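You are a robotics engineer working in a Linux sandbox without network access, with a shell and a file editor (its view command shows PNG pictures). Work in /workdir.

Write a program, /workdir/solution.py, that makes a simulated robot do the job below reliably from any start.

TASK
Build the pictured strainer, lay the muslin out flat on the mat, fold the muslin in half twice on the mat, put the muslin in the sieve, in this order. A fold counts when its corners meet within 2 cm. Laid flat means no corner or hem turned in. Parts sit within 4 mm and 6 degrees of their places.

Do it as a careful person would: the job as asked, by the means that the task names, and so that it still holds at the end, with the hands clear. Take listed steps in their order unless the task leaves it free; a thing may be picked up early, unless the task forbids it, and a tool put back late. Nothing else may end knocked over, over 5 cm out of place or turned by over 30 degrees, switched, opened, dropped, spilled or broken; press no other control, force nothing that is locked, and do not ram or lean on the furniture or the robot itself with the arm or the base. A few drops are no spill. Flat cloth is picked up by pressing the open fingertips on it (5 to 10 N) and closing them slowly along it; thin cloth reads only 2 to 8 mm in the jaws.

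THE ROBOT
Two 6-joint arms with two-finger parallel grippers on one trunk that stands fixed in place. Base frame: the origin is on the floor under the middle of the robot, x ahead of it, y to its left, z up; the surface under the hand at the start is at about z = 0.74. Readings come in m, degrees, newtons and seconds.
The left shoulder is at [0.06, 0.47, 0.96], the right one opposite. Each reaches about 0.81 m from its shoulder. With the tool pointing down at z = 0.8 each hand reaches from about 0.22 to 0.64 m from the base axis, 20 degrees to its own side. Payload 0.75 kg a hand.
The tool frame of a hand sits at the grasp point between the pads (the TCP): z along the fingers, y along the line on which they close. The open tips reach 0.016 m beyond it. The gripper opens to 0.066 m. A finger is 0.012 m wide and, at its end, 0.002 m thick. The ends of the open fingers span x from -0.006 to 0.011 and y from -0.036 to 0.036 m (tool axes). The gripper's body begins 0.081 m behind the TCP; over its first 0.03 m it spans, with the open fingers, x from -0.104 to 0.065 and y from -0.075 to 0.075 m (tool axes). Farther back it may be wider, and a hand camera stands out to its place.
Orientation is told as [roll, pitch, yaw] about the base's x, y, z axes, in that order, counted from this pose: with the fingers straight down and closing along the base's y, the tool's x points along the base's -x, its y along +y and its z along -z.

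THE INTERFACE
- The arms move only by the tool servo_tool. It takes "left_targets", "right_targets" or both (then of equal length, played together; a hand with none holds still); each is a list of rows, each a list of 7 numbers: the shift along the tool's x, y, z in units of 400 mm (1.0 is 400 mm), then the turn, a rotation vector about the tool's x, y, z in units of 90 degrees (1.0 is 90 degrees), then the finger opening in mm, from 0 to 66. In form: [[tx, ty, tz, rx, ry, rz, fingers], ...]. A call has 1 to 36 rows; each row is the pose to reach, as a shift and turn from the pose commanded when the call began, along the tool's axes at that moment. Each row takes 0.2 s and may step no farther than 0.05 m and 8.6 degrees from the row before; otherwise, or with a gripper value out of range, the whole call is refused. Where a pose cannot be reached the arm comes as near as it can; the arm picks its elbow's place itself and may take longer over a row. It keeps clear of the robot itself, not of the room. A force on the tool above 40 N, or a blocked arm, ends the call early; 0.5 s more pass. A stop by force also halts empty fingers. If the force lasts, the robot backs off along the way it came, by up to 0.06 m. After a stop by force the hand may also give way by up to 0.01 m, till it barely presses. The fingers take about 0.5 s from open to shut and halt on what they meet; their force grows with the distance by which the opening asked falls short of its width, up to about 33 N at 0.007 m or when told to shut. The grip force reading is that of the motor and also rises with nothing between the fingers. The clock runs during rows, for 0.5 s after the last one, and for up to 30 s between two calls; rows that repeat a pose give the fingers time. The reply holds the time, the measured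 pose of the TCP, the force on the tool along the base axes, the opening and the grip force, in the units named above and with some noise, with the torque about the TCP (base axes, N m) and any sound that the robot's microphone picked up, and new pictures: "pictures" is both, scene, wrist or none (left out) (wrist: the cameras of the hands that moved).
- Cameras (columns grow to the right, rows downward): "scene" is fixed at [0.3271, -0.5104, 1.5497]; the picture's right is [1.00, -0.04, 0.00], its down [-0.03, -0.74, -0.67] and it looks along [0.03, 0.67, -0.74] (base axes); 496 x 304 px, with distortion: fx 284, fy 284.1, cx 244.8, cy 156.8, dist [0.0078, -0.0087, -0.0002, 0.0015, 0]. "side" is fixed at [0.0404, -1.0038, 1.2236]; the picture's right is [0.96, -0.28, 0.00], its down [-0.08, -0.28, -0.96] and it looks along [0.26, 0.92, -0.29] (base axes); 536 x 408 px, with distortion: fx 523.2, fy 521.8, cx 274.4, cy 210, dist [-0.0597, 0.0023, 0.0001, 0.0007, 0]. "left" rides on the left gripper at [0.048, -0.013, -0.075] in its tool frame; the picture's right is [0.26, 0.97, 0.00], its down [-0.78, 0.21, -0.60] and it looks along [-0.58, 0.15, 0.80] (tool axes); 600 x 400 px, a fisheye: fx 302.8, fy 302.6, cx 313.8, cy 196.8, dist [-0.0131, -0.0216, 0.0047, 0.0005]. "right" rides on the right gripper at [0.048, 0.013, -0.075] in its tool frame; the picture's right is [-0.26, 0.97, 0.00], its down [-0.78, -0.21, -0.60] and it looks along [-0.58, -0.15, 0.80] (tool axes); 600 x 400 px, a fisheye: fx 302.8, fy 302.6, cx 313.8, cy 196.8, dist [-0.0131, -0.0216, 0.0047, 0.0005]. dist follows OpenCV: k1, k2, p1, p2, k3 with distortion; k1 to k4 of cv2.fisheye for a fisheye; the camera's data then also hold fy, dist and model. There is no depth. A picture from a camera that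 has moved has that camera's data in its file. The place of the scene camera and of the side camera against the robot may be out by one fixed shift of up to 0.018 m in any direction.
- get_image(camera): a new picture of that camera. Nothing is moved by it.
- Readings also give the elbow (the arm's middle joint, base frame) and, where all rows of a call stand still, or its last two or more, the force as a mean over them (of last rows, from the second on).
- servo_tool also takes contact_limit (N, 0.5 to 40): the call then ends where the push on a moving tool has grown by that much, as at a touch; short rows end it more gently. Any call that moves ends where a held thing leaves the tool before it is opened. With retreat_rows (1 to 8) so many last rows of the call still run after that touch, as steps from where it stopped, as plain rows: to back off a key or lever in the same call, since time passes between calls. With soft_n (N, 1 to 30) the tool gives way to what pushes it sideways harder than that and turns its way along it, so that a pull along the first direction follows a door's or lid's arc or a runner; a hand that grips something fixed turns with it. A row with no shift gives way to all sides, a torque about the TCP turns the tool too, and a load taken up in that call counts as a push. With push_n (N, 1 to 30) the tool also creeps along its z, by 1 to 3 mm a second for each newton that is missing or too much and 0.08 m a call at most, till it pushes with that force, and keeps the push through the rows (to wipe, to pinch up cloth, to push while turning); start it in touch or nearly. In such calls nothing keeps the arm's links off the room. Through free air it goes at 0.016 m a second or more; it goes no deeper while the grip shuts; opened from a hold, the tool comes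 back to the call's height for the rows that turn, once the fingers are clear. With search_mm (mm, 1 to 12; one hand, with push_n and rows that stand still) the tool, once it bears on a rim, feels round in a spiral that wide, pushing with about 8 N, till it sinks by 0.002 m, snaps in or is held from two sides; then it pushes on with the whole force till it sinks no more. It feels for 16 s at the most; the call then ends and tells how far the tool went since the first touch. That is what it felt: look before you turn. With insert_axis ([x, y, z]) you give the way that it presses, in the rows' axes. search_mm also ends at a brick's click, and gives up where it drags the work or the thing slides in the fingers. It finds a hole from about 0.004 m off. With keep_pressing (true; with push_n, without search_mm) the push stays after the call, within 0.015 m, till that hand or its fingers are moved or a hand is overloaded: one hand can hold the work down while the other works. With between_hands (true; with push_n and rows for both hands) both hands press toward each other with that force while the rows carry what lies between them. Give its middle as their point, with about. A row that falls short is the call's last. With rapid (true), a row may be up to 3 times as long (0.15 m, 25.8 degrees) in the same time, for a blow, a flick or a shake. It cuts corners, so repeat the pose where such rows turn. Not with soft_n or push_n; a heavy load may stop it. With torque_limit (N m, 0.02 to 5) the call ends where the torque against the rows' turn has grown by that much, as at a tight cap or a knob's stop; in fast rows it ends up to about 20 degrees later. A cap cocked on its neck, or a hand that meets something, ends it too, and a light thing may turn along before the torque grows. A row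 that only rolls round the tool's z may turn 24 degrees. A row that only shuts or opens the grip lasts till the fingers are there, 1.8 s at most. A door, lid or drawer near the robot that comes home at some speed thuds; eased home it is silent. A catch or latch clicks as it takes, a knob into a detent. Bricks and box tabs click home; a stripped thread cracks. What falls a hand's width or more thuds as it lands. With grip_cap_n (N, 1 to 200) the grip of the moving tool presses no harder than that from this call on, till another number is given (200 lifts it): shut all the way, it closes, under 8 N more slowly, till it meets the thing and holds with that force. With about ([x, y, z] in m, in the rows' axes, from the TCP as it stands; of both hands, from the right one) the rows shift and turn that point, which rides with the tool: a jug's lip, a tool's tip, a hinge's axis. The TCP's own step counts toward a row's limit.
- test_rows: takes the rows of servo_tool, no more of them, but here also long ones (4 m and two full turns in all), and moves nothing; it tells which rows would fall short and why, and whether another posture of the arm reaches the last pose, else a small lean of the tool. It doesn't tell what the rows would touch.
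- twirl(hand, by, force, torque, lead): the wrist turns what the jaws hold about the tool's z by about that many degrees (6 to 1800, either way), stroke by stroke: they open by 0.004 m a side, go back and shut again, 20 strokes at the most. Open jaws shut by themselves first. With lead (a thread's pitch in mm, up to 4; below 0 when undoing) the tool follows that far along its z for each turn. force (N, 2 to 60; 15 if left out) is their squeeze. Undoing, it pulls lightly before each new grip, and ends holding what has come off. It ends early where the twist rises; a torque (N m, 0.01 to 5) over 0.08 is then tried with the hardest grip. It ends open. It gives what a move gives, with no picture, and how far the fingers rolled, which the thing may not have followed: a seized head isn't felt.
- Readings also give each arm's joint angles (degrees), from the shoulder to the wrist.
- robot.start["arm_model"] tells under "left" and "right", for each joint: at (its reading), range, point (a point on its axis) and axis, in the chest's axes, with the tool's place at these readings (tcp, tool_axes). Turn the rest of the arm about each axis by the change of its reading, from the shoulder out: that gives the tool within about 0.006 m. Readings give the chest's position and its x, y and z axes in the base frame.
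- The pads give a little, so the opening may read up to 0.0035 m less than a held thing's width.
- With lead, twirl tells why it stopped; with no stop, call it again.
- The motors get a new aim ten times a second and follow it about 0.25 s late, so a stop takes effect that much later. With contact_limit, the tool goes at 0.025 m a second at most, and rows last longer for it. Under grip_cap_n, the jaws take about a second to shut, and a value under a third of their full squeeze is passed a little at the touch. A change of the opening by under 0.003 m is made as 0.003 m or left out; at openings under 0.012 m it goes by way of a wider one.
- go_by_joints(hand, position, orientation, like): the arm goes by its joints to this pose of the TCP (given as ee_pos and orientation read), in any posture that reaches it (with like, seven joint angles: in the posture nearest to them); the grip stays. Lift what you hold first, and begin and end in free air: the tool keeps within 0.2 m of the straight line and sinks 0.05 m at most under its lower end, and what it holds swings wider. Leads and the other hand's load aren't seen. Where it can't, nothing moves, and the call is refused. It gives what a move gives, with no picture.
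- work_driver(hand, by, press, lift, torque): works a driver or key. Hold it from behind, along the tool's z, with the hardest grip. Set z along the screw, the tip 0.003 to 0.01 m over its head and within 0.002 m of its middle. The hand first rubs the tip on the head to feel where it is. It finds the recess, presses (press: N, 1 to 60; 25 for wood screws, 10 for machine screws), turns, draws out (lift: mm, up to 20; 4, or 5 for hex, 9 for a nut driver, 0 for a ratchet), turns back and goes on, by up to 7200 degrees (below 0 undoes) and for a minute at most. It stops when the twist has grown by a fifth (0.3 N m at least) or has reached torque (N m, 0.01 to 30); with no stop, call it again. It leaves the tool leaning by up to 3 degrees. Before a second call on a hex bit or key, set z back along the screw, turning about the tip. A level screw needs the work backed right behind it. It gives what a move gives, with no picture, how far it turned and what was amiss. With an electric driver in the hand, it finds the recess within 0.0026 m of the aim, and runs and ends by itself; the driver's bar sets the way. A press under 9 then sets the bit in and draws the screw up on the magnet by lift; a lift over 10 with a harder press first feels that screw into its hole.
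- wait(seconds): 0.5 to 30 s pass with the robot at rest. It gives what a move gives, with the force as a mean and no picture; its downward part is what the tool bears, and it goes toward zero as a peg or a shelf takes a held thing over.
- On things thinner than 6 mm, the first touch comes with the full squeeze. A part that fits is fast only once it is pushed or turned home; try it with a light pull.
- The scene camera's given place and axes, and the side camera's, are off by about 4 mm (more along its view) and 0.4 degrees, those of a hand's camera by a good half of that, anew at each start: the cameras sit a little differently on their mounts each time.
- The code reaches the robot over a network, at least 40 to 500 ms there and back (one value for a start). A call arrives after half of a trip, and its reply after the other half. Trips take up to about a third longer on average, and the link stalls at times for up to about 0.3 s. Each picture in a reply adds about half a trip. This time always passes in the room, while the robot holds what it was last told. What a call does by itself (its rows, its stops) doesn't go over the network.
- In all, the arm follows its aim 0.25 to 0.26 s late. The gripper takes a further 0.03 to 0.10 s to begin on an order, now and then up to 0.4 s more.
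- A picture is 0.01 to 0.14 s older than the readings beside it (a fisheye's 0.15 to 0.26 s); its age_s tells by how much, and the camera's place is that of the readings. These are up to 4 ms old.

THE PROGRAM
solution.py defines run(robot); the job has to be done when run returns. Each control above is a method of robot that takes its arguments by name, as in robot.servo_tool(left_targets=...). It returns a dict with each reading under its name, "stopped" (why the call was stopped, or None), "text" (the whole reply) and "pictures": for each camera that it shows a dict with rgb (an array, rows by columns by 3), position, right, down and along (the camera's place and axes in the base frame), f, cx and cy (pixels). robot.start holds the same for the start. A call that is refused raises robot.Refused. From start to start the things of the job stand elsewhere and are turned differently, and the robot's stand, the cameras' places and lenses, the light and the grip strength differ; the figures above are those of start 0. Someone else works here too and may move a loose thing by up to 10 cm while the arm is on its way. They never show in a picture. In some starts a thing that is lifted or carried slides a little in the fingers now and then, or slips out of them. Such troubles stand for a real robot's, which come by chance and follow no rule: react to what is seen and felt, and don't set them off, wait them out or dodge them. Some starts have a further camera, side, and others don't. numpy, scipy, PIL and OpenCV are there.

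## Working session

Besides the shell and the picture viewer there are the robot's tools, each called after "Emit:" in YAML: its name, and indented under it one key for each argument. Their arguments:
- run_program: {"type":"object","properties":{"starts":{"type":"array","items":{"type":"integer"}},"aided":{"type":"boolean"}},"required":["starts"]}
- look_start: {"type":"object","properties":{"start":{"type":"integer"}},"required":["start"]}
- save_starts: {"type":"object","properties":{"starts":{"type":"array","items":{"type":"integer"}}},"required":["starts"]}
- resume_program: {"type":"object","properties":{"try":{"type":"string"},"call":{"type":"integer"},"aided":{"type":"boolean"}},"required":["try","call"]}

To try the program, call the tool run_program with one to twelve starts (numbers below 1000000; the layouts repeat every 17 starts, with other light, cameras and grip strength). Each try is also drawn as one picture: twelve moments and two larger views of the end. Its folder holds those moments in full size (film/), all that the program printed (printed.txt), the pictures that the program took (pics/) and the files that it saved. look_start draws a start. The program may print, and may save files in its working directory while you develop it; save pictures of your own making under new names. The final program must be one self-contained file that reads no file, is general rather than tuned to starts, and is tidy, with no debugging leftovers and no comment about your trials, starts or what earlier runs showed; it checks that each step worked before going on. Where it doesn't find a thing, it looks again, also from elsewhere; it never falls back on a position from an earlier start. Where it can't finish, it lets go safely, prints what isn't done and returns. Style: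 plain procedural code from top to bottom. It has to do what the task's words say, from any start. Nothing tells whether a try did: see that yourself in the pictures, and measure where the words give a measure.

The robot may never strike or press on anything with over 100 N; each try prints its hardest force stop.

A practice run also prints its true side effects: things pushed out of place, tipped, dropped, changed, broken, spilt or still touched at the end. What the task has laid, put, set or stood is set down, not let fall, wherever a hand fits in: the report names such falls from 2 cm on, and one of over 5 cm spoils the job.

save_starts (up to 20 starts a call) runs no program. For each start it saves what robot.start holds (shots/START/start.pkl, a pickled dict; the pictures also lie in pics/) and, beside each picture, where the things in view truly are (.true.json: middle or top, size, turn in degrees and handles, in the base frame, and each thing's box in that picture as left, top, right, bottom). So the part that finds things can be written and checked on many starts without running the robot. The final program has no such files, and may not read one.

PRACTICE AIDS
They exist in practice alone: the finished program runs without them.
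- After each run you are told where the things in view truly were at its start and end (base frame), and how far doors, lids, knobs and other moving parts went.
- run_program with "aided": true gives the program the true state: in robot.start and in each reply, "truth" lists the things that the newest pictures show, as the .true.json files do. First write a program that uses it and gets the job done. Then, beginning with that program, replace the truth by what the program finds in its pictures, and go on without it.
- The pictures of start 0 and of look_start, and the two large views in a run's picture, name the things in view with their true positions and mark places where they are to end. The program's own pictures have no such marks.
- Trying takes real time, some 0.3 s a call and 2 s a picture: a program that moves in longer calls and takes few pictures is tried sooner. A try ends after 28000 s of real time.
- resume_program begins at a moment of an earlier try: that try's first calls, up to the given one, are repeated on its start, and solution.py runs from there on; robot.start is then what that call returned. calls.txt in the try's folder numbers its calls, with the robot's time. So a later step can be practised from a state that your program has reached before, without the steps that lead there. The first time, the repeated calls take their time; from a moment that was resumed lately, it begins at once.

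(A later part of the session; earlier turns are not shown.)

```bash
cd /workdir && cat src/55_build.py
```

```text
# ---------------------------------------------------------------- building the strainer

HELD_DOUBT = spread([0.0015, 0.001, 0.002], np.radians([2.0, 2.0, 1.5]))
SLIPS = [np.r_[0, 0, slide, np.radians(turn), 0] for slide in (0.0, 0.006, 0.012)
         for turn in ((0, 0), (5, 0), (-5, 0), (11, 0), (-11, 0), (0, 6), (0, -6), (0, 13), (0, -13))]

# Where the fingertips meet on a part (how far out and down, how far they lean in, at how many places round it),
# how wide it is there, and how far the fingers open (mm). The hopper is taken across its lip and the plate's edge.
GRIPS = {"dish": {"out": 0.0375, "down": 0.01, "lean": 0.0, "places": 12, "width": 0.003, "open": 26.0},
         "can": {"out": 0.0265, "down": 0.018, "lean": 0.0, "places": 12, "width": 0.003, "open": 26.0},
         "hopper": {"out": 0.1043, "down": 0.0032, "lean": 0.085, "places": 2, "width": 0.0306, "open": 46.0},
         "sieve": {"out": 0.0835, "down": 0.02, "lean": 0.0, "places": 4, "width": 0.009, "open": 30.0},
         **dict.fromkeys(POSTS, {"width": 0.018, "open": 38.0})}


def grasps_of(w, name):
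    """The left tool's poses that grip a part where it stands, each with a cost."""
    place, grip = place_of(w, name), GRIPS[name]
    if name in POSTS:
        way = outward(w, "left", place[:3, 3]) - yaw_of(place)
        return [(place @ pose(R, -UP * 0.011 - R @ [0.003, 0, 0]), 4 * lean) for lean in (0.0, 0.12, 0.24, 0.36)
                for R in (tool_axes(way + turn, -lean) for turn in np.arange(-1.2, 1.3, 0.3))]
    return [(place @ at_tip(rot(heading(angle + np.pi / 2) * grip["lean"]) @ tool_axes(angle + flip),
                            grip["out"] * heading(angle) - UP * grip["down"]), -10 * (place[2, :3] @ heading(angle)) * grip["out"])
            for angle in np.arange(grip["places"]) * 2 * np.pi / grip["places"] for flip in (-np.pi / 2, np.pi / 2)]


def finger_room(w, T, opening):
    """The least gap between the open fingers and what stands there."""
    tips = [[0.003, side * (opening / 2000 + out), z, radius] for side in (-1, 1)
            for out, z, radius in ((0.0, 0.008, 0.008), (0.004, -0.01, 0.013), (0.008, -0.035, 0.018))]
    return room_left(np.c_[apply(T, np.array(tips)[:, :3]), np.array(tips)[:, 3]], w["blocks"].values())


def seat_of(w, job, turn):
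    """Where a part belongs, turned by this much."""
    return place_of(w, job["on"]) @ upright(*job["at"], turn)


def choose_grasp(w, job):
    """The grip (the tool's pose in the part's frame) and the turn of the seat that suit both ends of the way."""
    name, options = job["part"], []
    place, period = place_of(w, name), THINGS[name]["period"]
    unturned = wrap(yaw_of(place) - yaw_of(place_of(w, job["on"])))
    for T, cost in grasps_of(w, name):
        if not (fits(w, "left", T, 0.002) and fits(w, "left", raised(T, 0.035), 0.002)):
            continue
        for turn in np.arange(-np.pi, np.pi, period) if period else unturned + np.array([0.0, 0.7, -0.7]):
            goal = seat_of(w, job, turn) @ inv(place) @ T
            ends = [split_turn(w["left"], end)[2] - outward(w, "left", end[:3, 3]) for end in (T, goal)]
            if fits(w, "left", goal, 0.002) and fits(w, "left", raised(goal, 0.04), 0.002):
                room = min(finger_room(w, T, GRIPS[name]["open"]), room_left(arm_balls(w, "left", T), w["blocks"].values()), 0.02)
                near = max(0.26 - np.linalg.norm(goal[:2, 3] - w["left"]["points"][1][:2]), 0)
                options.append((cost - 60 * room + 8 * near + 0.1 * (ends[0] ** 2 + ends[1] ** 2) + abs(wrap(turn - unturned))
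                                + 2 * (abs(ends[1] - ends[0]) > 2) + w["chance"].uniform(0, 0.1), inv(place) @ T, turn))
    if not options:
        raise GiveUp("no way to grip the " + name)
    return min(options, key=lambda option: option[0])[1:]


def last_view(w):
    pictures = w["reply"]["pictures"]
    return make_view(w, "left", pictures["left"]) if "left" in pictures else look(w, "left")


def take(w, name, grip):
    """Grip a part; give its pose in the tool's frame, or None if it was not there."""
    over = raised(place_of(w, name) @ grip, 0.03 + max(THINGS[name]["above"] - tip_of(grip)[2] - 0.015, 0))
    start = tool(w, "left")
    height = max(start[2, 3], over[2, 3] + 0.03)
    travel(w, {"left": within_reach(w["left"], raised(over, min(height - over[2, 3], 0.06)))}, {"left": [over]},
           grip=GRIPS[name]["open"], learn=True, pictures="wrist")
    loosen(w, name, 0.001, 0.005)
    if not spot(w, last_view(w), name, share=0.48):
        return None
    w["blocks"].pop(name)
    goal = place_of(w, name) @ grip
    move(w, "left", raised(goal, over[2, 3] - goal[2, 3] - 0.012), goal, step=0.012, learn=True)
    settle(w, "left", goal, 0.0012, TIP, 2)
    print("at grasp", miss_of(w, "left", goal, TIP) * 1e3, w["left"]["force"])  # DEV
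    held = inv(tool(w, "left")) @ place_of(w, name)
    if np.linalg.norm(miss_of(w, "left", goal, TIP)) < 0.005:
        set_grips(w, ["left"], 0.0)
        print("gripped", w["left"]["opening"], w["reply"]["left_grasp_force"])  # DEV
        if holds(w, name):
            return held
    release(w, name)
    note_block(w, name)
    return None


def holds(w, name):
    """Whether the opening is what the part's wall or shaft gives."""
    width = GRIPS[name]["width"]
    return max(width - 0.0045, 0.0002) < w["left"]["opening"] < width + 0.004


def release(w, name):
    """Open the fingers and lift them clear."""
    T = tool(w, "left")
    set_grips(w, ["left"], min(GRIPS[name]["open"], 1000 * w["left"]["opening"] + 16))
    for _ in range(3):
        if move(w, "left", raised(T, 0.03), within_reach(w["left"], raised(T, 0.06)), step=0.02):
            break
    regain_aims(w, ["left"])


def pose_in_hand(w, view, name, gripped):
    """Fit the held part's pose in the tool's frame, trying slides and tilts if it is not as it was gripped."""
    shape, to_camera, options = THINGS[name]["shape"], inv(mount(w, "left")), [(0.0, gripped)]
    for slip in SLIPS:
        held = pose(p=TIP / 2) @ from6(slip) @ pose(p=-TIP / 2) @ gripped
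        doubt = motions(held) @ HELD_DOUBT @ motions(held).T
        fit = fit_outline(view, to_camera @ held, shape, doubt, reaches_for(view, to_camera @ held, doubt, shape))
        if fit["share"] > (0.7 if slip.any() else 0.45) and fit["hits"] > 15:
            options.append((fit["share"] * fit["hits"] / (1.4 if slip.any() else 1.0), inv(to_camera) @ fit["pose"]))
        if not slip.any(): first = fit  # DEV
        if fit["share"] > (0.9 if slip.any() else 0.75):
            break
    print("in hand", name, first["hits"], round(first["share"], 2), round(max(o[0] for o in options), 1), (to6(max(options, key=lambda option: option[0])[1] @ inv(gripped)) * [1e3, 1e3, 1e3, 57.3, 57.3, 57.3]).round(1), w["left"]["opening"])  # DEV
    return max(options, key=lambda option: option[0])[1]


def footprint(name, place, step=0.01):
    return apply(place, rectangle(*THINGS[name]["half"], 0, ANY, step)[:, :3])


def way_over(w, name, start, seat):
    """The part's poses that lift it clear of the others and bring it over its seat."""
    thing = THINGS[name]
    lifted = raised(start, (0.07 if name == "hopper" else 0.025) + max(thing["half"]) * np.sin(tilt_of(start)))
    taller = [block for block in w["blocks"].values() if block[0][2, 3] > lifted[2, 3] - thing["below"]]
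    asides = [shifted(levelled(lifted), 0.02 * (k > 0) * heading(k * np.pi / 4)) for k in range(9)]
    aside = max(asides, key=lambda T: min([0.02] + [beyond_block(block, footprint(name, T)).min() for block in taller]))
    swept = np.vstack([footprint(name, between(aside, seat, share)) for share in np.linspace(0, 1, 25)])
    tops = [block[0][2, 3] for block in w["blocks"].values() if beyond_block(block, swept).min() < 0.02]
    height = max(max(tops + [TABLE]) + 0.016 + thing["below"], lifted[2, 3], seat[2, 3] + 0.025)
    return [lifted, raised(aside, min(0.01, height - aside[2, 3])), *(raised(T, height - T[2, 3]) for T in (aside, seat))]


def hide_held(w, view, name, held):
    thing = THINGS[name]
    half_x, half_y = thing["half"]
    plan = np.array([[x, y, 0] for x in (-half_x, half_x) for y in (-half_y, half_y)])
    plan = plan if thing["period"] else circle([0, 0, 0], 1.05 * half_x, ANY, 10)[:, :3]
    lowest = plan * (0.1 if name == "hopper" else 1) - UP * thing["below"]
    hide(view, apply(inv(mount(w, "left")) @ held, np.vstack([plan + UP * thing["above"], lowest])))


def aim_afresh(w, job, gripped):
    """From the last picture, measure the part in the hand and what it goes on; give the part's pose in the tool's frame."""
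    view = last_view(w)
    held = pose_in_hand(w, view, job["part"], gripped)
    hide_held(w, view, job["part"], held)
    loosen(w, job["on"], 0.001, 0.003)
    job["seen"] = bool(spot(w, view, job["on"], share=0.55, hits=20)) or job["seen"]
    return held


def lower_in(w, job, goal, foot):
    """Lower the part from just above its seat until it rests; tell whether it sank in."""
    entry = raised(goal, job["depth"] + 0.005)
    move(w, "left", entry, step=0.006, learn=True)
    settle(w, "left", entry, 0.0006, foot)
    print("at entry", miss_of(w, "left", entry, foot) * 1e3, w["left"]["force"])  # DEV
    free = w["left"]["force"][2]
    for height in (job["depth"] / 2 - 0.001, -0.002) if job["depth"] else (-0.001,):
        move(w, "left", raised(goal, height), step=0.003)
        print("lowered", round(height * 1e3), miss_of(w, "left", goal, foot) * 1e3, w["left"]["force"])  # DEV
        if height > 0 and (w["left"]["force"][2] > free + 5 or miss_of(w, "left", goal, foot)[2] > height + 0.0035):
            return False
    return miss_of(w, "left", goal, foot)[2] < max(job["depth"] / 2, 0.004)


def move_holding(w, name, *goals, **options):
    """Move the held part; tell whether it is still in the hand."""
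    for _ in range(3):
        if move(w, "left", *goals, **options) or not holds(w, name):
            break
        regain_aims(w, ["left"])
        goals = goals[-2:]
    return holds(w, name)


def put_back(w, name, route):
    """Take the held part back along its route, and set it down where it came from."""
    regain_aims(w, ["left"])
    if move_holding(w, name, *route[:0:-1], step=0.025) and move_holding(w, name, raised(route[0], 0.001), step=0.005):
        release(w, name)
        note_block(w, name)


def bring(w, job, gripped, turn):
    """Carry the held part to its seat and set it down; tell whether it was let go there."""
    name, origin = job["part"], tool(w, "left")
    route = [within_reach(w["left"], T @ inv(gripped)) for T in way_over(w, name, origin @ gripped, seat_of(w, job, turn))]
    if not (move_holding(w, name, route[0], step=0.01) and move_holding(w, name, *route[1:], step=0.03, pictures="wrist")):
        return False
    part_state(w, name, "over", gripped)  # DEV
    job["seen"] = bool(THINGS[name]["period"])
    held = aim_afresh(w, job, gripped)
    part_state(w, name, "measured", held)  # DEV
    for attempt in range(6):
        near = raised(seat_of(w, job, turn) @ inv(held), job["depth"] + 0.011)
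        if not move_holding(w, name, near, step=0.015, learn=True, pictures="wrist"):
            return False
        held = aim_afresh(w, job, gripped)
        part_state(w, name, "near", held)  # DEV
        goal = shifted(seat_of(w, job, turn) @ inv(held), 0.0015 * (attempt > 1) * heading(1.6 * attempt))
        if not job["seen"]:
            break
        if (lower_in(w, job, goal, apply(held, [0, 0, -0.1 if name in POSTS else 0])) or not job["depth"]) and holds(w, name):
            assume(w, name, upright(*(tool(w, "left") @ held)[:3, 3], yaw_of(seat_of(w, job, turn))), 0.002, 0.003, 0.02, 0.03)
            release(w, name)
            return True
        regain_aims(w, ["left"])
    if holds(w, name):
        put_back(w, name, [origin @ gripped @ inv(held), *route])
        recheck(w, job["on"])
    return False


def sits(w, job):
    """Whether a picture shows the part in its seat."""
    name, thing = job["part"], THINGS[job["part"]]
    note_block(w, name)
    middle = place_of(w, "base")[:3, 3] + UP * (place_of(w, name)[2, 3] - THINGS["base"]["top"] - 0.02)
    turn = split_turn(w["left"], tool(w, "left"))[2] - outward(w, "left", middle)
    seen = False
    for own in ([turn] if thing["period"] else [None, turn]) + [turn - np.sign(turn) * 1.2]:
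        view = look(w, "left") if own is None else view_of(w, middle, own, 0.3 if thing["period"] else 0.24, 0.5)
        loosen(w, job["on"], 0.001, 0.003)
        spot(w, view, job["on"], share=0.55)
        if spot(w, view, name, share=0.55):
            seen, off = True, inv(seat_of(w, job, 0.0)) @ place_of(w, name)
            print("off seat", name, off[:3, 3] * 1e3, np.degrees([wrap(yaw_of(off), thing["period"] or 7), tilt_of(off)]))  # DEV
            part_state(w, name, "set")  # DEV
            if (np.linalg.norm(off[:2, 3]) < 0.0032 and abs(off[2, 3]) < 0.003 and tilt_of(off) < (0.03 if thing["period"] else 0.07)
                    and (not thing["period"] or abs(wrap(yaw_of(off), thing["period"])) < 0.07)):
                return True
    if not seen:
        find_again(w, name)
    return False


def fit_part(w, job):
    """Pick a part up, set it in its seat and check it, several times if need be."""
    name = job["part"]
    for _ in range(5):
        w["blocks"].pop(name, None)
        grip, turn = choose_grasp(w, job)
        note_block(w, name)
        print("PART", name, np.degrees(turn).round(), np.degrees(split_turn(w["left"], place_of(w, name) @ grip)).round(), grip[:3, 3])  # DEV
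        gripped = take(w, name, grip)
        if gripped is not None and bring(w, job, gripped, turn):
            if sits(w, job):
                return
            continue
        if name not in w["blocks"]:
            assume(w, name, upright(*(tool(w, "left") @ gripped)[:2, 3], THINGS[name]["below"] + TABLE + 0.006))
        regain_aims(w, ["left"])
        rise(w, ["left"], 0.04)
        find_again(w, name)
    raise GiveUp("the %s does not sit in its place" % name)


def build_strainer(w):
    """Fit the parts in the leaflet's order; a job tells the part, what it goes on and where, and how deep it sinks in."""
    fit_part(w, {"part": "dish", "on": "base", "at": (0, 0, 0.012), "depth": 0.012})
    dish = apply(inv(place_of(w, "base")), place_of(w, "dish")[:3, 3])
    fit_part(w, {"part": "can", "on": "base", "at": (dish[0] / 2, dish[1] / 2, 0.044), "depth": 0.0})
    posts = sorted(POSTS, key=lambda name: place_of(w, name)[0, 3])
    holes = sorted(HOLES, key=lambda hole: apply(place_of(w, "base"), hole)[:2] @ [1.0, 0.1])
    for name, hole in zip(posts, holes):
        fit_part(w, {"part": name, "on": "base", "at": hole + UP * 0.1, "depth": 0.011})
    fit_part(w, {"part": "hopper", "on": "base", "at": (0, 0, 0.104), "depth": 0.011})
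    fit_part(w, {"part": "sieve", "on": "hopper", "at": (0, 0, 0.034), "depth": 0.008})
```

```bash
cd /workdir && cat src/70_fold.py
```

```text
# ---------------------------------------------------------------- folding
# Layers cannot be told apart in a picture, so a corner is only seen while it juts out from the others.
# A fold's end is told by its lowest corner, the way in which the top layer was laid, and the way out to its side.

MIDDLE_RIDGE = (0.001, 0.057, 0.029, 0.0)
END_SCOOPS = [(-0.008, tab, tab, 0.0027) for tab in (0.027, 0.033, 0.036)]
STAGGER, OVERLAP, END_INSET = 0.04, 0.011, 0.045
# Where the top layer is to end (ahead, aside), how far off it may be, and how far inside its corner it is drawn back.
FIRST_FOLD = {"left": ((0.002, 0.001), (0.004, 0.007), (0.04, 0.027)),
              "right": ((-0.001, -0.005), (0.006, 0.007), (0.04, 0.027))}
SECOND_FOLD = ((0.002, -0.003), (0.005, 0.0065), (0.007, 0.014))


def fold_ends(cloth, toward):
    """The two corners that lie behind and the two that lie ahead in this direction, in matching order."""
    turned = (np.roll(corners_of(cloth), -k, 0) for k in range(4))
    a, b, c, d = max(turned, key=lambda own: unit(own[2] - own[1] + own[3] - own[0]) @ toward)
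    return np.array([a, b]), np.array([d, c])


def look_at_ends(w, ends):
    """Look straight down on these ends, and note the muslin's points at each: ahead of its corner, and out to its side."""
    options = [{hand: watch_pose(w, hand, end["corner"], SIDES[hand] * turn, 0.24) for hand, end in ends.items()}
               for turn in (0.0, -0.5, 0.5, -1.0)]
    options = [poses for poses in options if all(T is not None for T in poses.values())]
    if not options:
        raise GiveUp("cannot look at the fold")
    poses = max(options, key=lambda poses: min(clearance(w, poses), 0.02))
    for tasks in in_turns(w, [{"hand": hand, "pose": T} for hand, T in poses.items()]):
        park_others(w, tasks)
        for view in watch(w, {hand: poses[hand] for hand in tasks}):
            end = ends[view["hand"]]
            local = (MAP_XY - end["corner"][:2]) @ np.c_[end["way"], end["aside"]][:2]
            cells = tidy(np.all(cloth_cells(w, view), 0), 1, 1) & np.all((local > -0.045) & (local < 0.05), 2)
            pieces = cv2.connectedComponents(cells)[1]
            inner = pieces[(cells > 0) & np.all(local < 0, 2)]
            end["points"] = local[pieces == np.bincount(inner).argmax()] if len(inner) > 20 else np.full((1, 2), -0.045)
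            corner_map(w, view, end)  # DEV


def foremost_corner(end):
    """Where the foremost layer's corner lies: how far ahead of the end's corner, and out to its side."""
    ahead, aside = end["points"].T
    front = np.percentile(ahead[aside > aside.max() - 0.035], 99.5)
    return front, np.percentile(aside[ahead > front - np.clip(front - 0.003, 0.006, 0.016)], 99)


def beyond(end, ahead, aside):
    return end["corner"] + ahead * end["way"] + aside * end["aside"]


def true_up(w, ends):
    """Draw the top layer out until it shows at these ends, and then to its place; tell whether it lies there."""
    corrections = {}
    for turn in range(8):
        look_at_ends(w, ends)
        drags = []
        for hand, end in ends.items():
            corner, (place, leeway, inset) = np.array(foremost_corner(end)), end["wanted"]
            print("overhang", hand, (corner * 1e3).round(1))  # DEV
            if np.any(corner < (-0.035, -0.021)):
                return False
            if corner[0] < 0.0055 and hand not in corrections:
                behind = max(0.043 - 0.007 * turn, 0.02)
                drags.append((beyond(end, *corner - (behind, 0.027)), 0.015 * end["way"] + 0.002 * end["aside"], end["way"]))
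                continue
            back, out = max(corner[0] - place[0], 0.0), corner[1] - place[1]
            extra = 0.002 * min(corrections.setdefault(hand, 0), 2)
            if back > leeway[0] + extra or abs(out) > leeway[1] + extra:
                corrections[hand] += 1
                shift = -back * end["way"] - (out + 6 * inset[0] * back) * end["aside"]
                drags.append((beyond(end, *corner - inset), shift, end["way"]))
        if not drags or max(corrections.values(), default=0) > 3:
            return not drags
        drag(w, drags)
    return False


def close_ends(w, ends):
    """True up these ends of a fold and press their corners down; tell whether the corners meet."""
    if not true_up(w, ends):
        return False
    cloth_state(w, "trued")  # DEV
    drag(w, [(beyond(end, -0.011, -0.013), np.zeros(3), end["way"]) for end in ends.values()], 5.0)
    return True


def strip_places(w, trail):
    """Places for the middle of the doubled muslin; the best leave the left hand upright and on the mat for what follows."""
    along, costs = np.cross(UP, trail), []
    for ahead, aside in itertools.product(np.arange(-0.01, 0.035, 0.01), np.arange(-0.04, 0.005, 0.01)):
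        middle = place_of(w, "mat")[:3, 3] + ahead * trail + aside * along
        loose, moved = middle - 0.06 * trail + 0.13 * along, middle - 0.06 * trail - 0.12 * along
        scoop = at_tip(tool_axes(bearing(along - trail) - np.pi / 2, 0.0, -0.1), loose + 0.01 * (trail - along))
        shortfalls = (0.026 - on_mat_by(w, loose), 0.01 - on_mat_by(w, moved), -0.01 - on_mat_by(w, moved + 0.12 * trail),
                      0.016 - room_left(arm_balls(w, "left", scoop)[3:], w["blocks"].values()),
                      np.linalg.norm((moved + END_INSET * trail - w["left"]["points"][1])[:2]) - 0.585)
        costs.append((np.sum(np.maximum(shortfalls, 0) ** 2) + 0.02 * (ahead ** 2 + aside ** 2), middle))
    return [middle for _, middle in sorted(costs, key=lambda option: option[0])]


def middle_routes(w, hand, middle, spoke, way, trail, end):
    """Ways for a hand to lift a point of the fold line, swing round and trail both halves down: (grasp, poses)."""
    swing = wrap(bearing(trail) - bearing(way))
    stages = [(middle + (end - 0.18 * trail - middle) * share + 0.145 * UP, share) for share in np.linspace(0, 1, 4)]
    stages += [(end - behind * trail + height * UP, 1.0) for behind, height in ((0.135, 0.1), (0.045, 0.04), (0.0, 0.008))]
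    found = []
    for grasp in grasps_at(w, hand, middle + spoke - MIDDLE_RIDGE[2] * way, way, MIDDLE_RIDGE):
        yaw, route = split_turn(w[hand], grasp["pose"])[2], []
        for point, share in stages:
            T = hold_pose(w, hand, point + rot(UP * swing * share) @ (spoke + 0.0015 * unit(spoke)), yaw + swing * share)
            if T is None or abs(split_turn(w[hand], T)[2] - yaw - swing * share) > 1:
                break
            route.append(T)
        else:
            found.append((grasp, route))
    return found


def plan_first_fold(w, cloth):
    """Both hands' grasps and routes, and the way they trail the muslin; or None."""
    behind, ahead = fold_ends(cloth, heading(yaw_of(lay_frame(w))))
    way = unit((ahead - behind).sum(0))
    right, left = sorted((behind + ahead) / 2 - STAGGER / 2 * way, key=lambda point: point[1])
    for turn, choice in ((-0.7, 0), (-0.55, 0), (-0.7, 4), (-0.4, 0), (-0.55, 10)):
        trail = heading(turn)
        end = strip_places(w, trail)[choice] + 0.058 * trail
        for reach in ((0.36, -0.36), (0.4, -0.4), (0.39, -0.43), (0.36, -0.45), (0.3, -0.3)):
            options = [middle_routes(w, hand, (left + right) / 2, own * (left - right), way, trail, end)
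                       for hand, own in zip(HANDS, reach)]
            for both in sorted(itertools.product(*options), key=lambda both: both[0][0]["cost"] + both[1][0]["cost"]):
                grasps, routes = (dict(zip(HANDS, own)) for own in zip(*both))
                if tightest(w, {hand: grasps[hand]["pose"] for hand in HANDS}, routes) > 0.004:
                    print("fold plan", turn, choice, reach, ((end - 0.058 * trail - place_of(w, "mat")[:3, 3]) @ np.c_[trail, np.cross(UP, trail)] * 1e3).round(), [np.degrees(split_turn(w[h], T)).round() for h in HANDS for T in (grasps[h]["pose"], routes[h][3], routes[h][-1])])  # DEV
                    return grasps, routes, trail
    return None


def find_lower_corners(w, ends):
    """Move the ends' corners to those of the lower layer, which juts out; tell whether they are a hem's length apart."""
    look_at_ends(w, ends)
    choices = []
    for end in ends.values():
        ahead, aside = foremost_corner(end)
        widest = end["points"][end["points"][:, 0] > ahead - 0.022, 1].max()
        choices.append([(0.0, beyond(end, ahead, aside)), (0.004, beyond(end, ahead, widest))])
    miss, first, second = min(((abs(np.linalg.norm(a - b) - SIDE) + doubt_a + doubt_b, a, b)
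                               for (doubt_a, a), (doubt_b, b) in itertools.product(*choices)), key=lambda option: option[0])
    for end, corner in zip(ends.values(), (first, second)):
        end["corner"] = corner
    return miss < 0.02


def fold_first(w, cloth):
    """Lift the flat muslin along its middle line, trail it down and true it up. Give the fold's ends if its corners meet."""
    plan = plan_first_fold(w, cloth)
    if plan is None:
        lay_anew(w, cloth, True)
        return None
    grasps, routes, way = plan
    begin_fold(w, 1, -grasps["left"]["way"], 1); w["_way"] = w["open_side"] = -way  # DEV
    if not pinch(w, grasps):
        return None
    carry(w, {hand: routes[hand][:4] for hand in HANDS}, 0.025)
    held = carry(w, {hand: routes[hand][4:] for hand in HANDS}, 0.018)
    w["held_at"] = [tip_of(tool(w, hand)) for hand in HANDS]
    let_go(w, dict.fromkeys(HANDS, way), 0.024)
    cloth = search_cloth(w)
    closed, hem = fold_ends(cloth, -way)
    lengths, corners = (closed - hem) @ way, corners_of(cloth)
    print("lengths", lengths)  # DEV
    if not held or np.abs(lengths - 0.135).max() > 0.03:
        return None
    draw_corners_out(w, cloth, corners, (bluntness(cloth) > 0.013) & ((corners - cloth["middle"]) @ way < 0))
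    ends = {hand: {"corner": hem[k], "way": -way, "aside": unit(hem[k] - hem[1 - k]), "wanted": FIRST_FOLD[hand],
                   "short": 0.031 + np.clip(0.6 * (lengths[k] - 0.135), -0.01, 0.012)}
            for hand, k in zip(HANDS, np.argsort(-hem[:, 1]))}
    if not find_lower_corners(w, ends):
        return None
    print("lower", np.linalg.norm(ends["left"]["corner"] - ends["right"]["corner"]), [(h, e["corner"].round(4), round(e["short"] * 1e3)) for h, e in ends.items()]); ends_state(w, ends)  # DEV
    drag(w, [(beyond(end, -0.035 - end["short"], -0.028), (end["short"] + 0.012) * (0.06 * end["aside"] - way), way)
             for end in ends.values()])
    return ends if close_ends(w, ends) else None


def scoops_at(w, cloth, point, way, style):
    """The left hand's ways to scoop up all layers near a point."""
    return [grasp for grasp in edge_grasps(w, "left", cloth, point, way, style) if grasp["style"] == style]


def turning_route(w, grasp, start, goal):
    """How far back the fingers can point, and the poses that turn the muslin's point `start` over onto `goal`; or None."""
    way, first = unit(goal - start), tip_of(grasp["held"])
    span = goal - start + (OVERLAP - 2 * (first - start) @ way) * way
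    twist = 2 * wrap(bearing(way) - bearing(grasp["way"]))
    hinge = np.cross(UP, rot(UP * twist) @ grasp["way"])
    for back in np.arange(0.6, -0.65, -0.1):
        route = [at_tip(rot(hinge * back * share) @ rot(UP * twist * share) @ grasp["held"][:3, :3],
                        first + span * (1 - np.cos(np.pi * share)) / 2
                        + UP * (0.008 * share + 0.38 * (span @ way) * np.sin(np.pi * share)))
                 for share in np.linspace(0.1, 1.0, 10)]
        if all(fits(w, "left", T, 0.003) for T in [shifted(route[-1], 0.03 * way)] + route[::-1]):
            return back, route
    return None


def layer_left(w, grasp):
    """Whether the left hand's camera still sees muslin lying where this scoop has lifted it from."""
    cloth, seen = cloth_cells(w, look(w, "left"))
    middle = tip_of(grasp["held"]) - (0.25 * grasp["style"][2] + 0.005) * grasp["way"]
    zone = seen & covered(upright(*middle, bearing(grasp["way"])), 0.009, 0.02)
    print("zone", zone.sum(), (cloth & zone).sum())  # DEV
    return (cloth & zone).sum() > 0.22 * zone.sum()


def lift_all_layers(w, grasp, route):
    """Scoop up the muslin's edge and lift it along the route; put it back if it slips or a layer stays behind."""
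    if not pinch(w, {"left": grasp}, again=False):
        return False
    held = carry(w, {"left": route}, 0.014)
    cloth_state(w, "lifted")  # DEV
    if held and not layer_left(w, grasp):
        return True
    carry(w, {"left": route[-2::-1] + [raised(grasp["held"], 0.005)]}, 0.014)
    let_go(w, {"left": -grasp["way"]}, grasp["style"][2])
    return False


def plan_second_fold(w, cloth, ends, style):
    """The best way for the left hand to scoop up one end of the doubled muslin and turn it over, or None."""
    corners = {hand: beyond(end, *np.percentile(end["points"], 99.7, axis=0)) for hand, end in ends.items()}
    plans = []
    for cost, (moved, resting) in enumerate((HANDS[::-1], HANDS)):
        start, goal = corners[moved], corners[resting]
        way = unit(goal - start)
        across = np.cross(way, np.cross(way, ends[moved]["way"]))
        for skew in (0.0, 0.25, 0.5):
            for grasp in scoops_at(w, cloth, start + END_INSET * across, np.cos(skew) * way + np.sin(skew) * across, style):
                if found := turning_route(w, grasp, start, goal - 0.005 * across):
                    plans.append({"cost": cost + grasp["cost"] + 4 * skew ** 2 - 1.5 * found[0], "grasp": grasp,
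                                  "back": found[0], "route": found[1],
                                  "end": {"corner": goal, "way": way, "aside": -across, "wanted": SECOND_FOLD}})
    return min(plans, key=lambda plan: plan["cost"], default=None)


def fold_second(w, ends):
    """Turn one end of the doubled muslin over onto the other. Give the new fold's loose end if its corners meet."""
    for style in END_SCOOPS:
        look_at_ends(w, ends)
        cloth = search_cloth(w)
        plan = plan_second_fold(w, cloth, ends, style) if has_folds(cloth, 1) else None
        if plan is None:
            return None
        route, end = plan["route"], plan["end"]
        print("turn", plan["grasp"]["style"], round(plan["back"], 2), round(plan["cost"], 2), end["way"].round(1)); begin_fold(w, 2, end["way"], end["corner"])  # DEV
        if lift_all_layers(w, plan["grasp"], route[:3]):
            break
    else:
        return None
    held = carry(w, {"left": route[3:]}, 0.014)
    settle(w, "left", route[-1], 0.003, TIP, 1)
    print("turned", miss_of(w, "left", route[-1], TIP) * 1e3, w["left"]["opening"]); cloth_state(w, "down")  # DEV
    level = at_tip(rot(np.cross(end["way"], UP) * max(plan["back"], 0)) @ route[-1][:3, :3], tip_of(route[-1]) - 0.002 * UP)
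    let_go(w, {"left": end["way"]}, style[2] + 0.006, poses={"left": level}, opening=20.0)
    cloth_state(w, "released")  # DEV
    w.update(held_at=[end["corner"]], let_go_at=end["corner"], folded_twice=held)
    return end if held and close_ends(w, {hand_at(w, end["corner"]): end}) else None


# ---------------------------------------------------------------- into the sieve

SIEVE_DEPTH, SIEVE_INSIDE = 0.028, 0.079
PACKET_SCOOPS = [(-0.008, tab, tab, lower) for tab, lower in ((0.046, 0.0046), (0.046, 0.0056), (0.053, 0.0056), (0.046, 0.0034))]
PACKET_INSET, PACKET_SWEEP = 0.04, 4.0


def sieve_route(w, grasp, middle):
    """The left hand's poses that take the hanging muslin over the sieve and trail it in, and how far they swing it; or None."""
    sieve, first, routes = place_of(w, "sieve"), tip_of(grasp["held"]), []
    floor, first_yaw = sieve[:3, 3] - UP * SIEVE_DEPTH, split_turn(w["left"], grasp["held"])[2]
    hanging = SIDE / 2 - grasp["style"][2]
    stages = [(hanging - 0.018, 0.155), (hanging - 0.014, hanging + 0.016), (hanging - 0.002, hanging + 0.002),
              (0.53 * hanging, 0.68 * hanging), (0.011, 0.024), (0.0, 0.009)]
    for inward in (heading(yaw_of(sieve) + k * np.pi / 2) for k in range(4)):
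        swing = wrap(bearing(inward) - bearing(grasp["way"]))
        end = floor + rot(UP * swing) @ (first - middle) * [1, 1, 0] - 0.003 * inward
        points = [end + behind * inward + height * UP for behind, height in stages]
        route = [hold_pose(w, "left", np.r_[(first + 0.1 * grasp["way"])[:2], points[0][2]], first_yaw)]
        route += [hold_pose(w, "left", point, first_yaw + swing, margin=-1.0) for point in points]
        if all(T is not None for T in route) and all(abs(split_turn(w["left"], T)[2] - first_yaw - swing) < 1 for T in route[1:]):
            routes.append((abs(swing) + 4 * tilt_of(route[-1] @ pose(DOWN)), route, swing))
    return min(routes, key=lambda option: option[0])[1:] if routes else None


def plan_carry(w, cloth, end, style):
    """How the left hand scoops up the folded muslin next to this end and takes it to the sieve; or None."""
    corners = corners_of(cloth)
    loose, *neighbours, _ = sorted(corners, key=lambda corner: np.linalg.norm(corner - end["corner"]))
    grasps = [dict(grasp, sweep=PACKET_SWEEP) for along, inward in itertools.permutations(unit(neighbours - loose))
              for grasp in scoops_at(w, cloth, loose + PACKET_INSET * along, inward, style)]
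    for grasp in sorted(grasps, key=lambda grasp: grasp["cost"]):
        found, yaw = sieve_route(w, grasp, corners.mean(0)), split_turn(w["left"], grasp["held"])[2]
        lift = [hold_pose(w, "left", tip_of(grasp["held"]) + ahead * grasp["way"] + height * UP, yaw)
                for ahead, height in ((0.008, 0.03), (0.04, 0.065))]
        if found is not None and all(T is not None for T in lift):
            print("carry", grasp["style"], grasp["way"].round(1), round(grasp["cost"], 2), np.degrees(split_turn(w["left"], grasp["pose"])).round(), np.degrees(split_turn(w["left"], found[0][-1])).round())  # DEV
            turn = rot(UP * found[1])
            return {"grasp": grasp, "lift": lift, "route": found[0], "way": -turn @ grasp["way"],
                    "loose": turn @ (loose - corners.mean(0))}
    return None


def stroke_tab(w, plan):
    """Stroke down the tab by which this plan has laid the muslin in the sieve."""
    floor, way = place_of(w, "sieve")[:3, 3] - UP * SIEVE_DEPTH, plan["way"]
    T = at_tip(plan["route"][-1][:3, :3], floor + 0.64 * plan["loose"] + 0.009 * UP)
    move(w, "left", shifted(T, 0.05 * UP - 0.03 * way), grip=0.0)
    move(w, "left", shifted(T, 0.015 * UP - 0.022 * way), shifted(T, 0.006 * UP - 0.002 * way), step=0.01)
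    touch_down(w, {"left": T})
    rise(w, ["left"], 0.07)


def press_in_sieve(w, plan, points):
    """Press down the loose corners of the muslin that covers these points of the sieve's floor."""
    sieve, out = place_of(w, "sieve"), unit(plan["loose"])
    corner = np.r_[points[np.argsort(points @ out[:2])[-12:]].mean(0), sieve[2, 3]]
    spot = np.clip(apply(inv(sieve), corner - 0.014 * out), -0.054, 0.054) + UP * (0.008 - SIEVE_DEPTH)
    T = at_tip(plan["route"][-1][:3, :3], apply(sieve, spot))
    travel(w, {"left": raised(T, 0.08)}, {"left": [raised(T, 0.014)]}, grip=0.0)
    touch_down(w, {"left": T})
    rise(w, ["left"], 0.07)


def look_into_sieve(w):
    """The points of the sieve's floor that muslin covers, their share of it, and the share of its rim under muslin."""
    sieve = place_of(w, "sieve")
    view = without_surroundings(w, view_of(w, sieve[:3, 3], 0.5, 0.3), sieve[2, 3] + 0.01)
    colour, seen = overhead(view, sieve[2, 3] - SIEVE_DEPTH + 0.008)
    floor = seen & covered(sieve, SIEVE_INSIDE, SIEVE_INSIDE)
    mesh, white = np.percentile(colour[floor, 0], [12, 97])
    least = max(0.4 * mesh + 0.6 * white, 1.2 * mesh)
    cloth = (tidy(colour[..., 0] > least, 4, 0) > 0) & floor
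    colour, seen = overhead(view, sieve[2, 3])
    rim = seen & covered(sieve, 0.0855, 0.0855) & ~covered(sieve, 0.0815, 0.0815)
    on_rim = (colour[..., 0] > least) & (colour[..., 0] > 0.88 * colour[..., 1]) & rim
    print("in sieve", round(cloth.sum() / floor.sum(), 2), round(on_rim.sum() / max(rim.sum(), 1), 3), mesh, white, floor.sum())  # DEV
    return MAP_XY[cloth], cloth.sum() / floor.sum(), on_rim.sum() / max(rim.sum(), 1)


def fetch_from_sieve(w, points):
    """Take the muslin, which covers these points, out of the sieve and back to the mat."""
    sieve = place_of(w, "sieve")
    inner = points[np.linalg.norm(points - sieve[:2, 3], axis=1) < 0.035]
    spot = np.r_[inner.mean(0) if len(inner) else sieve[:2, 3], sieve[2, 3] - SIEVE_DEPTH + 0.008]
    T = hold_pose(w, "left", spot, outward(w, "left", spot), margin=-1.0)
    route = None if T is None else trail_route(w, "left", T)
    if route is None:
        raise GiveUp("the muslin lies badly in the sieve")
    trail_out(w, {"hand": "left", "way": unit(T[:3, 1] * [1, 1, 0]), "style": RIDGE, "sweep": 0.0, "pose": T, "held": T}, route)


def put_in_sieve(w, end):
    """Scoop up the folded muslin next to its loose end and lay it in the sieve; tell whether it is seen to lie there."""
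    recheck(w, "sieve")
    for style in PACKET_SCOOPS:
        cloth = search_cloth(w)
        plan = plan_carry(w, cloth, end, style) if has_folds(cloth, 2) else None
        if plan is None:
            return False
        if lift_all_layers(w, plan["grasp"], plan["lift"]):
            break
        if not close_ends(w, {hand_at(w, end["corner"]): end}):
            return False
    else:
        return False
    route = plan["route"]
    held = carry(w, {"left": route[:1]}, 0.025) and carry(w, {"left": route[1:2]}, 0.025)
    cloth_state(w, "hanging")  # DEV
    if held:
        carry(w, {"left": route[2:]}, 0.012)
    cloth_state(w, "down")  # DEV
    regain_aims(w, ["left"])
    set_grips(w, ["left"], 20.0)
    ahead = shifted(tool(w, "left"), 0.7 * style[2] * plan["way"])
    move(w, "left", ahead, raised(ahead, 0.055), grip=24.0, step=0.012)
    cloth_state(w, "laid")  # DEV
    if held:
        stroke_tab(w, plan)
    points, on_floor, on_rim = look_into_sieve(w)
    cloth_state(w, "stroked")  # DEV
    if 0.45 < on_floor < 0.8 and on_rim < 0.015:
        press_in_sieve(w, plan, points)
        cloth_state(w, "end")  # DEV
        return True
    if on_floor > 0.15:
        fetch_from_sieve(w, points)
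    return False
```

```bash
cd /workdir && cat src/65_handle.py src/80_main.py
```

```text
# ---------------------------------------------------------------- laying the muslin out

IRON, TIME_ALLOWED = 2.5, 2000.0
DEEP_RIDGE = (0.028, 0.066, 0.047, 0.0)


def is_near(jut, points):
    return float(any(np.linalg.norm((jut["point"] - point)[:2]) < 0.05 for point in points))


def trail_route(w, hand, T):
    """Poses that lift the muslin from the pinch at T and trail it down across the mat, toward the hand's side; or None."""
    along, yaw = np.array([0.0, SIDES[hand], 0.0]), split_turn(w[hand], T)[2]
    for nearer in np.arange(0.0, 0.1, 0.015):
        middle = place_of(w, "mat")[:3, 3] + [-0.6 * nearer, -0.025, 0.0]
        points = [tip_of(T) + UP * 0.25, middle + (nearer - 0.13) * along + UP * (0.35 - nearer),
                  middle + (nearer - 0.13) * along + UP * (0.27 - nearer), middle + 0.09 * along + UP * 0.05,
                  middle + 0.12 * along + UP * 0.006]
        route = [hold_pose(w, hand, point, yaw) for point in points]
        if all(step is not None for step in route):
            return route
    return None


def trail_out(w, grasp, route):
    """Pinch the muslin with one hand, and take it along its trail route."""
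    hand = grasp["hand"]
    if pinch(w, {hand: grasp}):
        carry(w, {hand: route}, 0.035)
        w.update(held_at=[], missed_at=[], on_mat=True, folded_twice=False)
        let_go(w, {hand: np.array([0.0, SIDES[hand], 0.0])})


def draw_out(w, cloth):
    """Lift the muslin by its loose corner if it is folded, else by the tip that hung lowest, and lay it out over the mat."""
    style, last = (DEEP_RIDGE, -20.0) if w["folded_twice"] else (SCOOP, 8.0)
    options = [(jut["turn"] + 2 * jut["likeness"] - 0.3 * (grasp["cost"] + skew ** 2) - is_near(jut, w["missed_at"])
                + last * np.linalg.norm(jut["point"] - w["let_go_at"]) * w["on_mat"] + w["chance"].uniform(0, 0.2), grasp)
               for hand in HANDS for jut in jutting_points(cloth) for skew in (0.0, 0.5, -0.5)
               for grasp in edge_grasps(w, hand, cloth, jut["point"], heading(jut["inward"] + skew), style)]
    for _, grasp in sorted(options, key=lambda option: -option[0]):
        route = trail_route(w, grasp["hand"], grasp["held"])
        if route is not None:
            trail_out(w, grasp, route)
            return
    w["folded_twice"] = False


def lay_frame(w):
    """Where the muslin is to lie: on the mat, turned and shifted a little toward where the hands reach its corners best."""
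    mat = place_of(w, "mat")
    yaw = wrap(yaw_of(mat), np.pi / 2)
    turn = np.clip(0.4 * yaw, -0.14, 0.14)
    return upright(*mat[:3, 3], yaw - turn) @ pose(p=[0.0, 0.1 * abs(turn) - 0.017, 0.0])


def lay_route(w, hand, plan, grasp, width, run_up=0.0):
    """A hand's poses from holding the muslin up, `width` from the other hand, to having trailed it down; or None."""
    inset = abs(cross2(plan["span"], tip_of(grasp["held"]) - plan["pair"][hand]["point"]))
    end = SIDE / 2 - min(inset, 0.025) if plan["hem"] else 0.07
    across = min(width / 2, 0.116) - (hand == "right") * width
    yaw = split_turn(w[hand], grasp["held"])[2] + plan["swing"]
    route = [hold_pose(w, hand, apply(lay_frame(w), [plan["way"] * (end - behind), across, height]), yaw)
             for behind, height in ((0.27 + run_up, 0.27), (0.235 + run_up, 0.19), (0.065 + run_up / 2, 0.045), (0.0, 0.003))]
    if any(T is None or abs(split_turn(w[hand], T)[2] - yaw) > 1 for T in route):
        return None
    return route if not run_up or tip_of(route[0])[0] > TABLE_EDGE - 0.027 else None


def plan_spread(w, cloth, pair, hem):
    """How both hands pinch these two points and lay the muslin down, the same side up; or None."""
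    span = pair["left"]["point"] - pair["right"]["point"]
    plan = {"pair": pair, "hem": hem, "span": unit(span), "swing": wrap(yaw_of(lay_frame(w)) + np.pi / 2 - bearing(span)),
            "way": np.sign(cross2(span, cloth["middle"] - pair["right"]["point"]))}
    options = {hand: [dict(grasp, cost=grasp["cost"] + 2 * (skew - 0.4) ** 2) for skew in (0.4, -0.4, 0.0, 0.8, 1.2, 1.57)
                      for grasp in edge_grasps(w, hand, cloth, pair[hand]["point"], -SIDES[hand] * heading(
                          bearing(span) - SIDES[hand] * plan["way"] * skew), pair[hand]["style"])] for hand in HANDS}
    tried = 0
    for both in sorted(((a, b) for a in options["left"] for b in options["right"]), key=lambda p: p[0]["cost"] + p[1]["cost"]):
        grasps = dict(zip(HANDS, both))
        held = {hand: grasp["held"] for hand, grasp in grasps.items()}
        if any(grasp.get("useless") for grasp in both) or clearance(w, held) < 0.006:
            continue
        width = np.linalg.norm(tip_of(held["left"]) - tip_of(held["right"]))
        routes = {hand: lay_route(w, hand, plan, grasps[hand], width) for hand in HANDS}
        for hand in HANDS:
            grasps[hand]["useless"] = routes[hand] is None
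        if all(routes.values()):
            routes = {hand: [raised(held[hand], 0.17)] + routes[hand] for hand in HANDS}
            if tightest(w, held, routes) > 0.003:
                return dict(plan, grasps=grasps, routes=routes, cost=both[0]["cost"] + both[1]["cost"] + 0.5 * plan["swing"] ** 2)
            tried += 1
            if tried > 4:
                break
    return None


def choose_spread(w, cloth):
    """The plan for the two points of the outline that are most like the ends of one hem, or None."""
    juts, outline, pairs = jutting_points(cloth), cloth["outline"], []
    for jut in juts:
        layered = 0.36 < cloth["share"] < 0.65 and len(w["held_at"]) and not is_near(jut, w["held_at"])
        jut["style"] = RIDGE if layered else SCOOP
    for first in juts:
        for second in juts:
            span = second["point"] - first["point"]
            length, count = np.linalg.norm(span), (second["index"] - first["index"]) % len(outline)
            if length < 0.15 or count > len(outline) / 2:
                continue
            bulge = np.abs(cross2(unit(span), np.roll(outline, -first["index"], 0)[:count] - first["point"][:2])).max()
            hem = bulge < 0.018 and 0.19 < length < 0.262
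            again = is_near(first, w["held_at"]) * is_near(second, w["held_at"])
            score = (first["likeness"] + second["likeness"] + 0.3 * (first["turn"] + second["turn"])
                     + 4 * length - 3 * (length > 0.27) + hem * (1 + 2 * max(first["likeness"], second["likeness"]))
                     - 4 * again - 0.7 * (is_near(first, w["missed_at"]) + is_near(second, w["missed_at"]))
                     + w["chance"].uniform(0, 0.2))
            if hem and cloth["share"] > 0.8:
                score += 3 * np.exp(-(min(length - SIDE, 0) / 0.012) ** 2)
                score += 3.4 * again * (cloth["share"] > 0.93 and not w["same_hem"])
            pairs += [(score, dict(zip(HANDS, pair)), hem) for pair in ((first, second), (second, first))
                      if pair[0]["point"][1] - pair[1]["point"][1] > -0.06]
    best = None
    for score, pair, hem in sorted(pairs, key=lambda pair: -pair[0]):
        if best is not None and score < best["score"]:
            break
        plan = plan_spread(w, cloth, pair, hem)
        if plan is not None and (best is None or score - 0.3 * plan["cost"] > best["score"]):
            best = dict(plan, score=score - 0.3 * plan["cost"])
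    return best


def hands_apart(w):
    return np.linalg.norm(tip_of(tool(w, "left")) - tip_of(tool(w, "right")))


def draw_taut(w, poses, step, most):
    """Move the hands apart from these poses until they lag, or are as far apart as the muslin allows."""
    along = tip_of(poses["left"]) - tip_of(poses["right"])
    for extra in np.arange(step, most - np.linalg.norm(along) + step / 2, step):
        move_hands(w, {hand: [shifted(poses[hand], SIDES[hand] * unit(along) * extra / 2)] for hand in HANDS}, step=0.012)
        lag = np.linalg.norm(along) + extra - hands_apart(w)
        print("stretch", round(hands_apart(w), 4), round(lag * 1e3, 1), w["left"]["opening"], w["right"]["opening"])  # DEV
        if lag > 0.007 or not all(holds_cloth(w, hand) for hand in HANDS):
            break


def spread_out(w, cloth, plan):
    """Lift the muslin with both hands, draw it taut, and trail it down on the mat."""
    grasps, routes = plan["grasps"], plan["routes"]
    if not pinch(w, grasps):
        return
    held = carry(w, {hand: routes[hand][:2] for hand in HANDS}, 0.035)
    if held:
        draw_taut(w, {hand: routes[hand][1] for hand in HANDS}, 0.014 if plan["hem"] else 0.022,
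                  SIDE - 0.008 if cloth["share"] > 0.75 else 1.15 * SIDE)
        plan["hem"] = hands_apart(w) < SIDE + 0.005 and (plan["hem"] or hands_apart(w) > 0.18)
        for run_up in (0.07, 0.05, 0.03, 0.0) if plan["hem"] else (0.0,):
            taut = {hand: lay_route(w, hand, plan, grasps[hand], hands_apart(w) - 0.004, run_up) for hand in HANDS}
            if all(taut.values()) and tightest(w, {hand: tool(w, hand) for hand in HANDS}, taut) > 0:
                routes = taut
                print("drag", run_up)  # DEV
                break
    cloth_state(w, "hanging")  # DEV
    held = carry(w, {hand: routes[hand][-4:] for hand in HANDS}, 0.024)
    cloth_state(w, "down")  # DEV
    w.update(same_hem=all(is_near(jut, w["held_at"]) for jut in plan["pair"].values()), missed_at=[],
             held_at=[tip_of(tool(w, hand)) for hand in HANDS])
    let_go(w, {hand: -rot(UP * plan["swing"]) @ grasps[hand]["way"] for hand in HANDS}, 0.036, IRON * held,
           {hand: routes[hand][-1] for hand in HANDS})


def draw_corners_out(w, cloth, corners, short):
    """Draw the muslin out to those of these four corners that are marked as short."""
    sides, drags = unit(np.roll(corners, -1, 0) - corners), []
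    for corner, inward in zip(corners[short], unit(sides - np.roll(sides, 1, 0))[short]):
        edge = np.r_[min(cloth["outline"], key=lambda point: np.linalg.norm(point - corner[:2])), MAT_TOP]
        drags.append((edge + 0.012 * inward, corner - edge - 0.006 * inward, inward))
    print("mend", [(d[0][:2].round(3), (d[1][:2] * 1e3).round()) for d in drags])  # DEV
    drag(w, drags)


def lay_anew(w, cloth, two_handed):
    """Lift the muslin and lay it down again: with both hands if that is wanted and they can take it, else with one."""
    in_reach = cloth["middle"][1] > place_of(w, "mat")[1, 3] - 0.2
    plan = choose_spread(w, cloth) if two_handed and in_reach and not w["folded_twice"] else None
    if plan: print("plan", round(plan["score"], 1), plan["hem"], plan["way"], round(plan["swing"], 1))  # DEV
    if plan:
        spread_out(w, cloth, plan)
    else:
        draw_out(w, cloth)


def lay_flat(w):
    """Work on the muslin until it lies flat on the mat, and give its outline."""
    drawn, near_misses = False, 0
    while w["reply"]["t"] < TIME_ALLOWED:
        cloth = search_cloth(w)
        corners, gaps = corner_gaps(cloth)
        on_mat = min(on_mat_by(w, corner) for corner in corners) > -0.01
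        if on_mat and lies_flat(cloth, 0.0 if near_misses < 3 else 0.003):
            return cloth
        drawn = not drawn and on_mat and cloth["share"] > 0.985 and gaps.max() < 0.025
        if drawn:
            draw_corners_out(w, cloth, corners, gaps > min(0.007, gaps.max() - 0.001))
            continue
        near_misses += cloth["share"] > 0.8
        lay_anew(w, cloth, cloth["share"] <= 0.8 or near_misses % 8 > 0)
    raise GiveUp("the time allowed for the muslin is up")


# ---------------------------------------------------------------- the job

STEPS = ["build the strainer", "lay the muslin out flat", "fold it in half", "fold it in half again", "put it in the sieve"]


def tick_off(w):
    print("Done after %.0f s: %s" % (w["reply"]["t"], w["left to do"].pop(0)))


def touch_mat(w, hands):
    frame = lay_frame(w)
    feel_height(w, {hand: hold_pose(w, hand, apply(frame, [-0.03, SIDES[hand] * 0.1, 0.0]), yaw_of(frame)) for hand in hands}, MAT_TOP)


def turn_to_mat(w):
    """Calibrate both arms on the mat, by sight and by touch."""
    for name in ["dish", "can", *POSTS]:
        w["blocks"].pop(name, None)
    w["cloth_limit"] = footprint("base", place_of(w, "base"))[:, 1].min()
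    recheck(w, "mat", 0.36)
    middle = place_of(w, "mat")[:3, 3]
    for turn, distance, least in ((1.0, 0.33, 0.55), (-1.75, 0.4, 0.42)):
        poses = {hand: watch_pose(w, hand, middle, SIDES[hand] * turn, distance, least) for hand in HANDS}
        for view in watch(w, {hand: T for hand, T in poses.items() if T is not None}):
            observe(w, view, "mat", mat_shape)
    touch_mat(w, HANDS)


def serve_muslin(w):
    """Lay the muslin out, fold it twice and put it in the sieve; begin again wherever a step is seen to have failed."""
    while True:
        cloth = lay_flat(w)
        print("FLAT")  # DEV
        tick_off(w)
        ends = fold_first(w, cloth)
        if ends:
            tick_off(w)
            end = fold_second(w, ends)
            if end:
                print("FOLDED")  # DEV
                tick_off(w)
                if put_in_sieve(w, end):
                    tick_off(w)
                    return
        print("AGAIN")  # DEV
        print("Could not %s; beginning again with the muslin" % w["left to do"][0])
        w["left to do"] = STEPS[1:]


def restore_mat(w, home):
    """Slide the bare mat back if handling the muslin has shifted it."""
    for push in (9.0, 15.0):
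        recheck(w, "mat", 0.36)
        middle = place_of(w, "mat")[:3, 3]
        print("mat off", (home - middle) * 1e3)  # DEV
        if np.linalg.norm(home - middle) < 0.03:
            break
        drag(w, [(middle, (home - middle) * [1, 1, 0], home - middle)], push)


def stand_clear(w):
    """Set down what a hand may still hold, and take both hands out of the way."""
    regain_aims(w, HANDS)
    for hand in HANDS:
        if w[hand]["grip"] == 0 and holds_cloth(w, hand):
            T = tool(w, hand)
            move(w, hand, raised(T, MAT_TOP + 0.003 - tip_of(T)[2]), step=0.01, contact_limit=12.0)
            regain_aims(w, [hand])
            set_grips(w, [hand], 1000 * w[hand]["opening"] + 16)
            rise(w, [hand], 0.08)
    travel(w, {hand: park(hand) for hand in HANDS})


def run(robot):
    w = new_world(robot)
    w["left to do"] = list(STEPS)
    try:
        regain_aims(w, HANDS)
        survey(w)
        touch_mat(w, ["left"])
        build_strainer(w)
        tick_off(w)
        turn_to_mat(w)
        home = place_of(w, "mat")[:3, 3]
        serve_muslin(w)
        restore_mat(w, home)
    except (GiveUp, robot.Refused) as trouble:
        print("Stopped:", trouble)
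    try:
        stand_clear(w)
    except (GiveUp, robot.Refused) as trouble:
        print("The hands could not be parked:", trouble)
    print("Not done: " + "; ".join(w["left to do"]) if w["left to do"] else "All done.")
```

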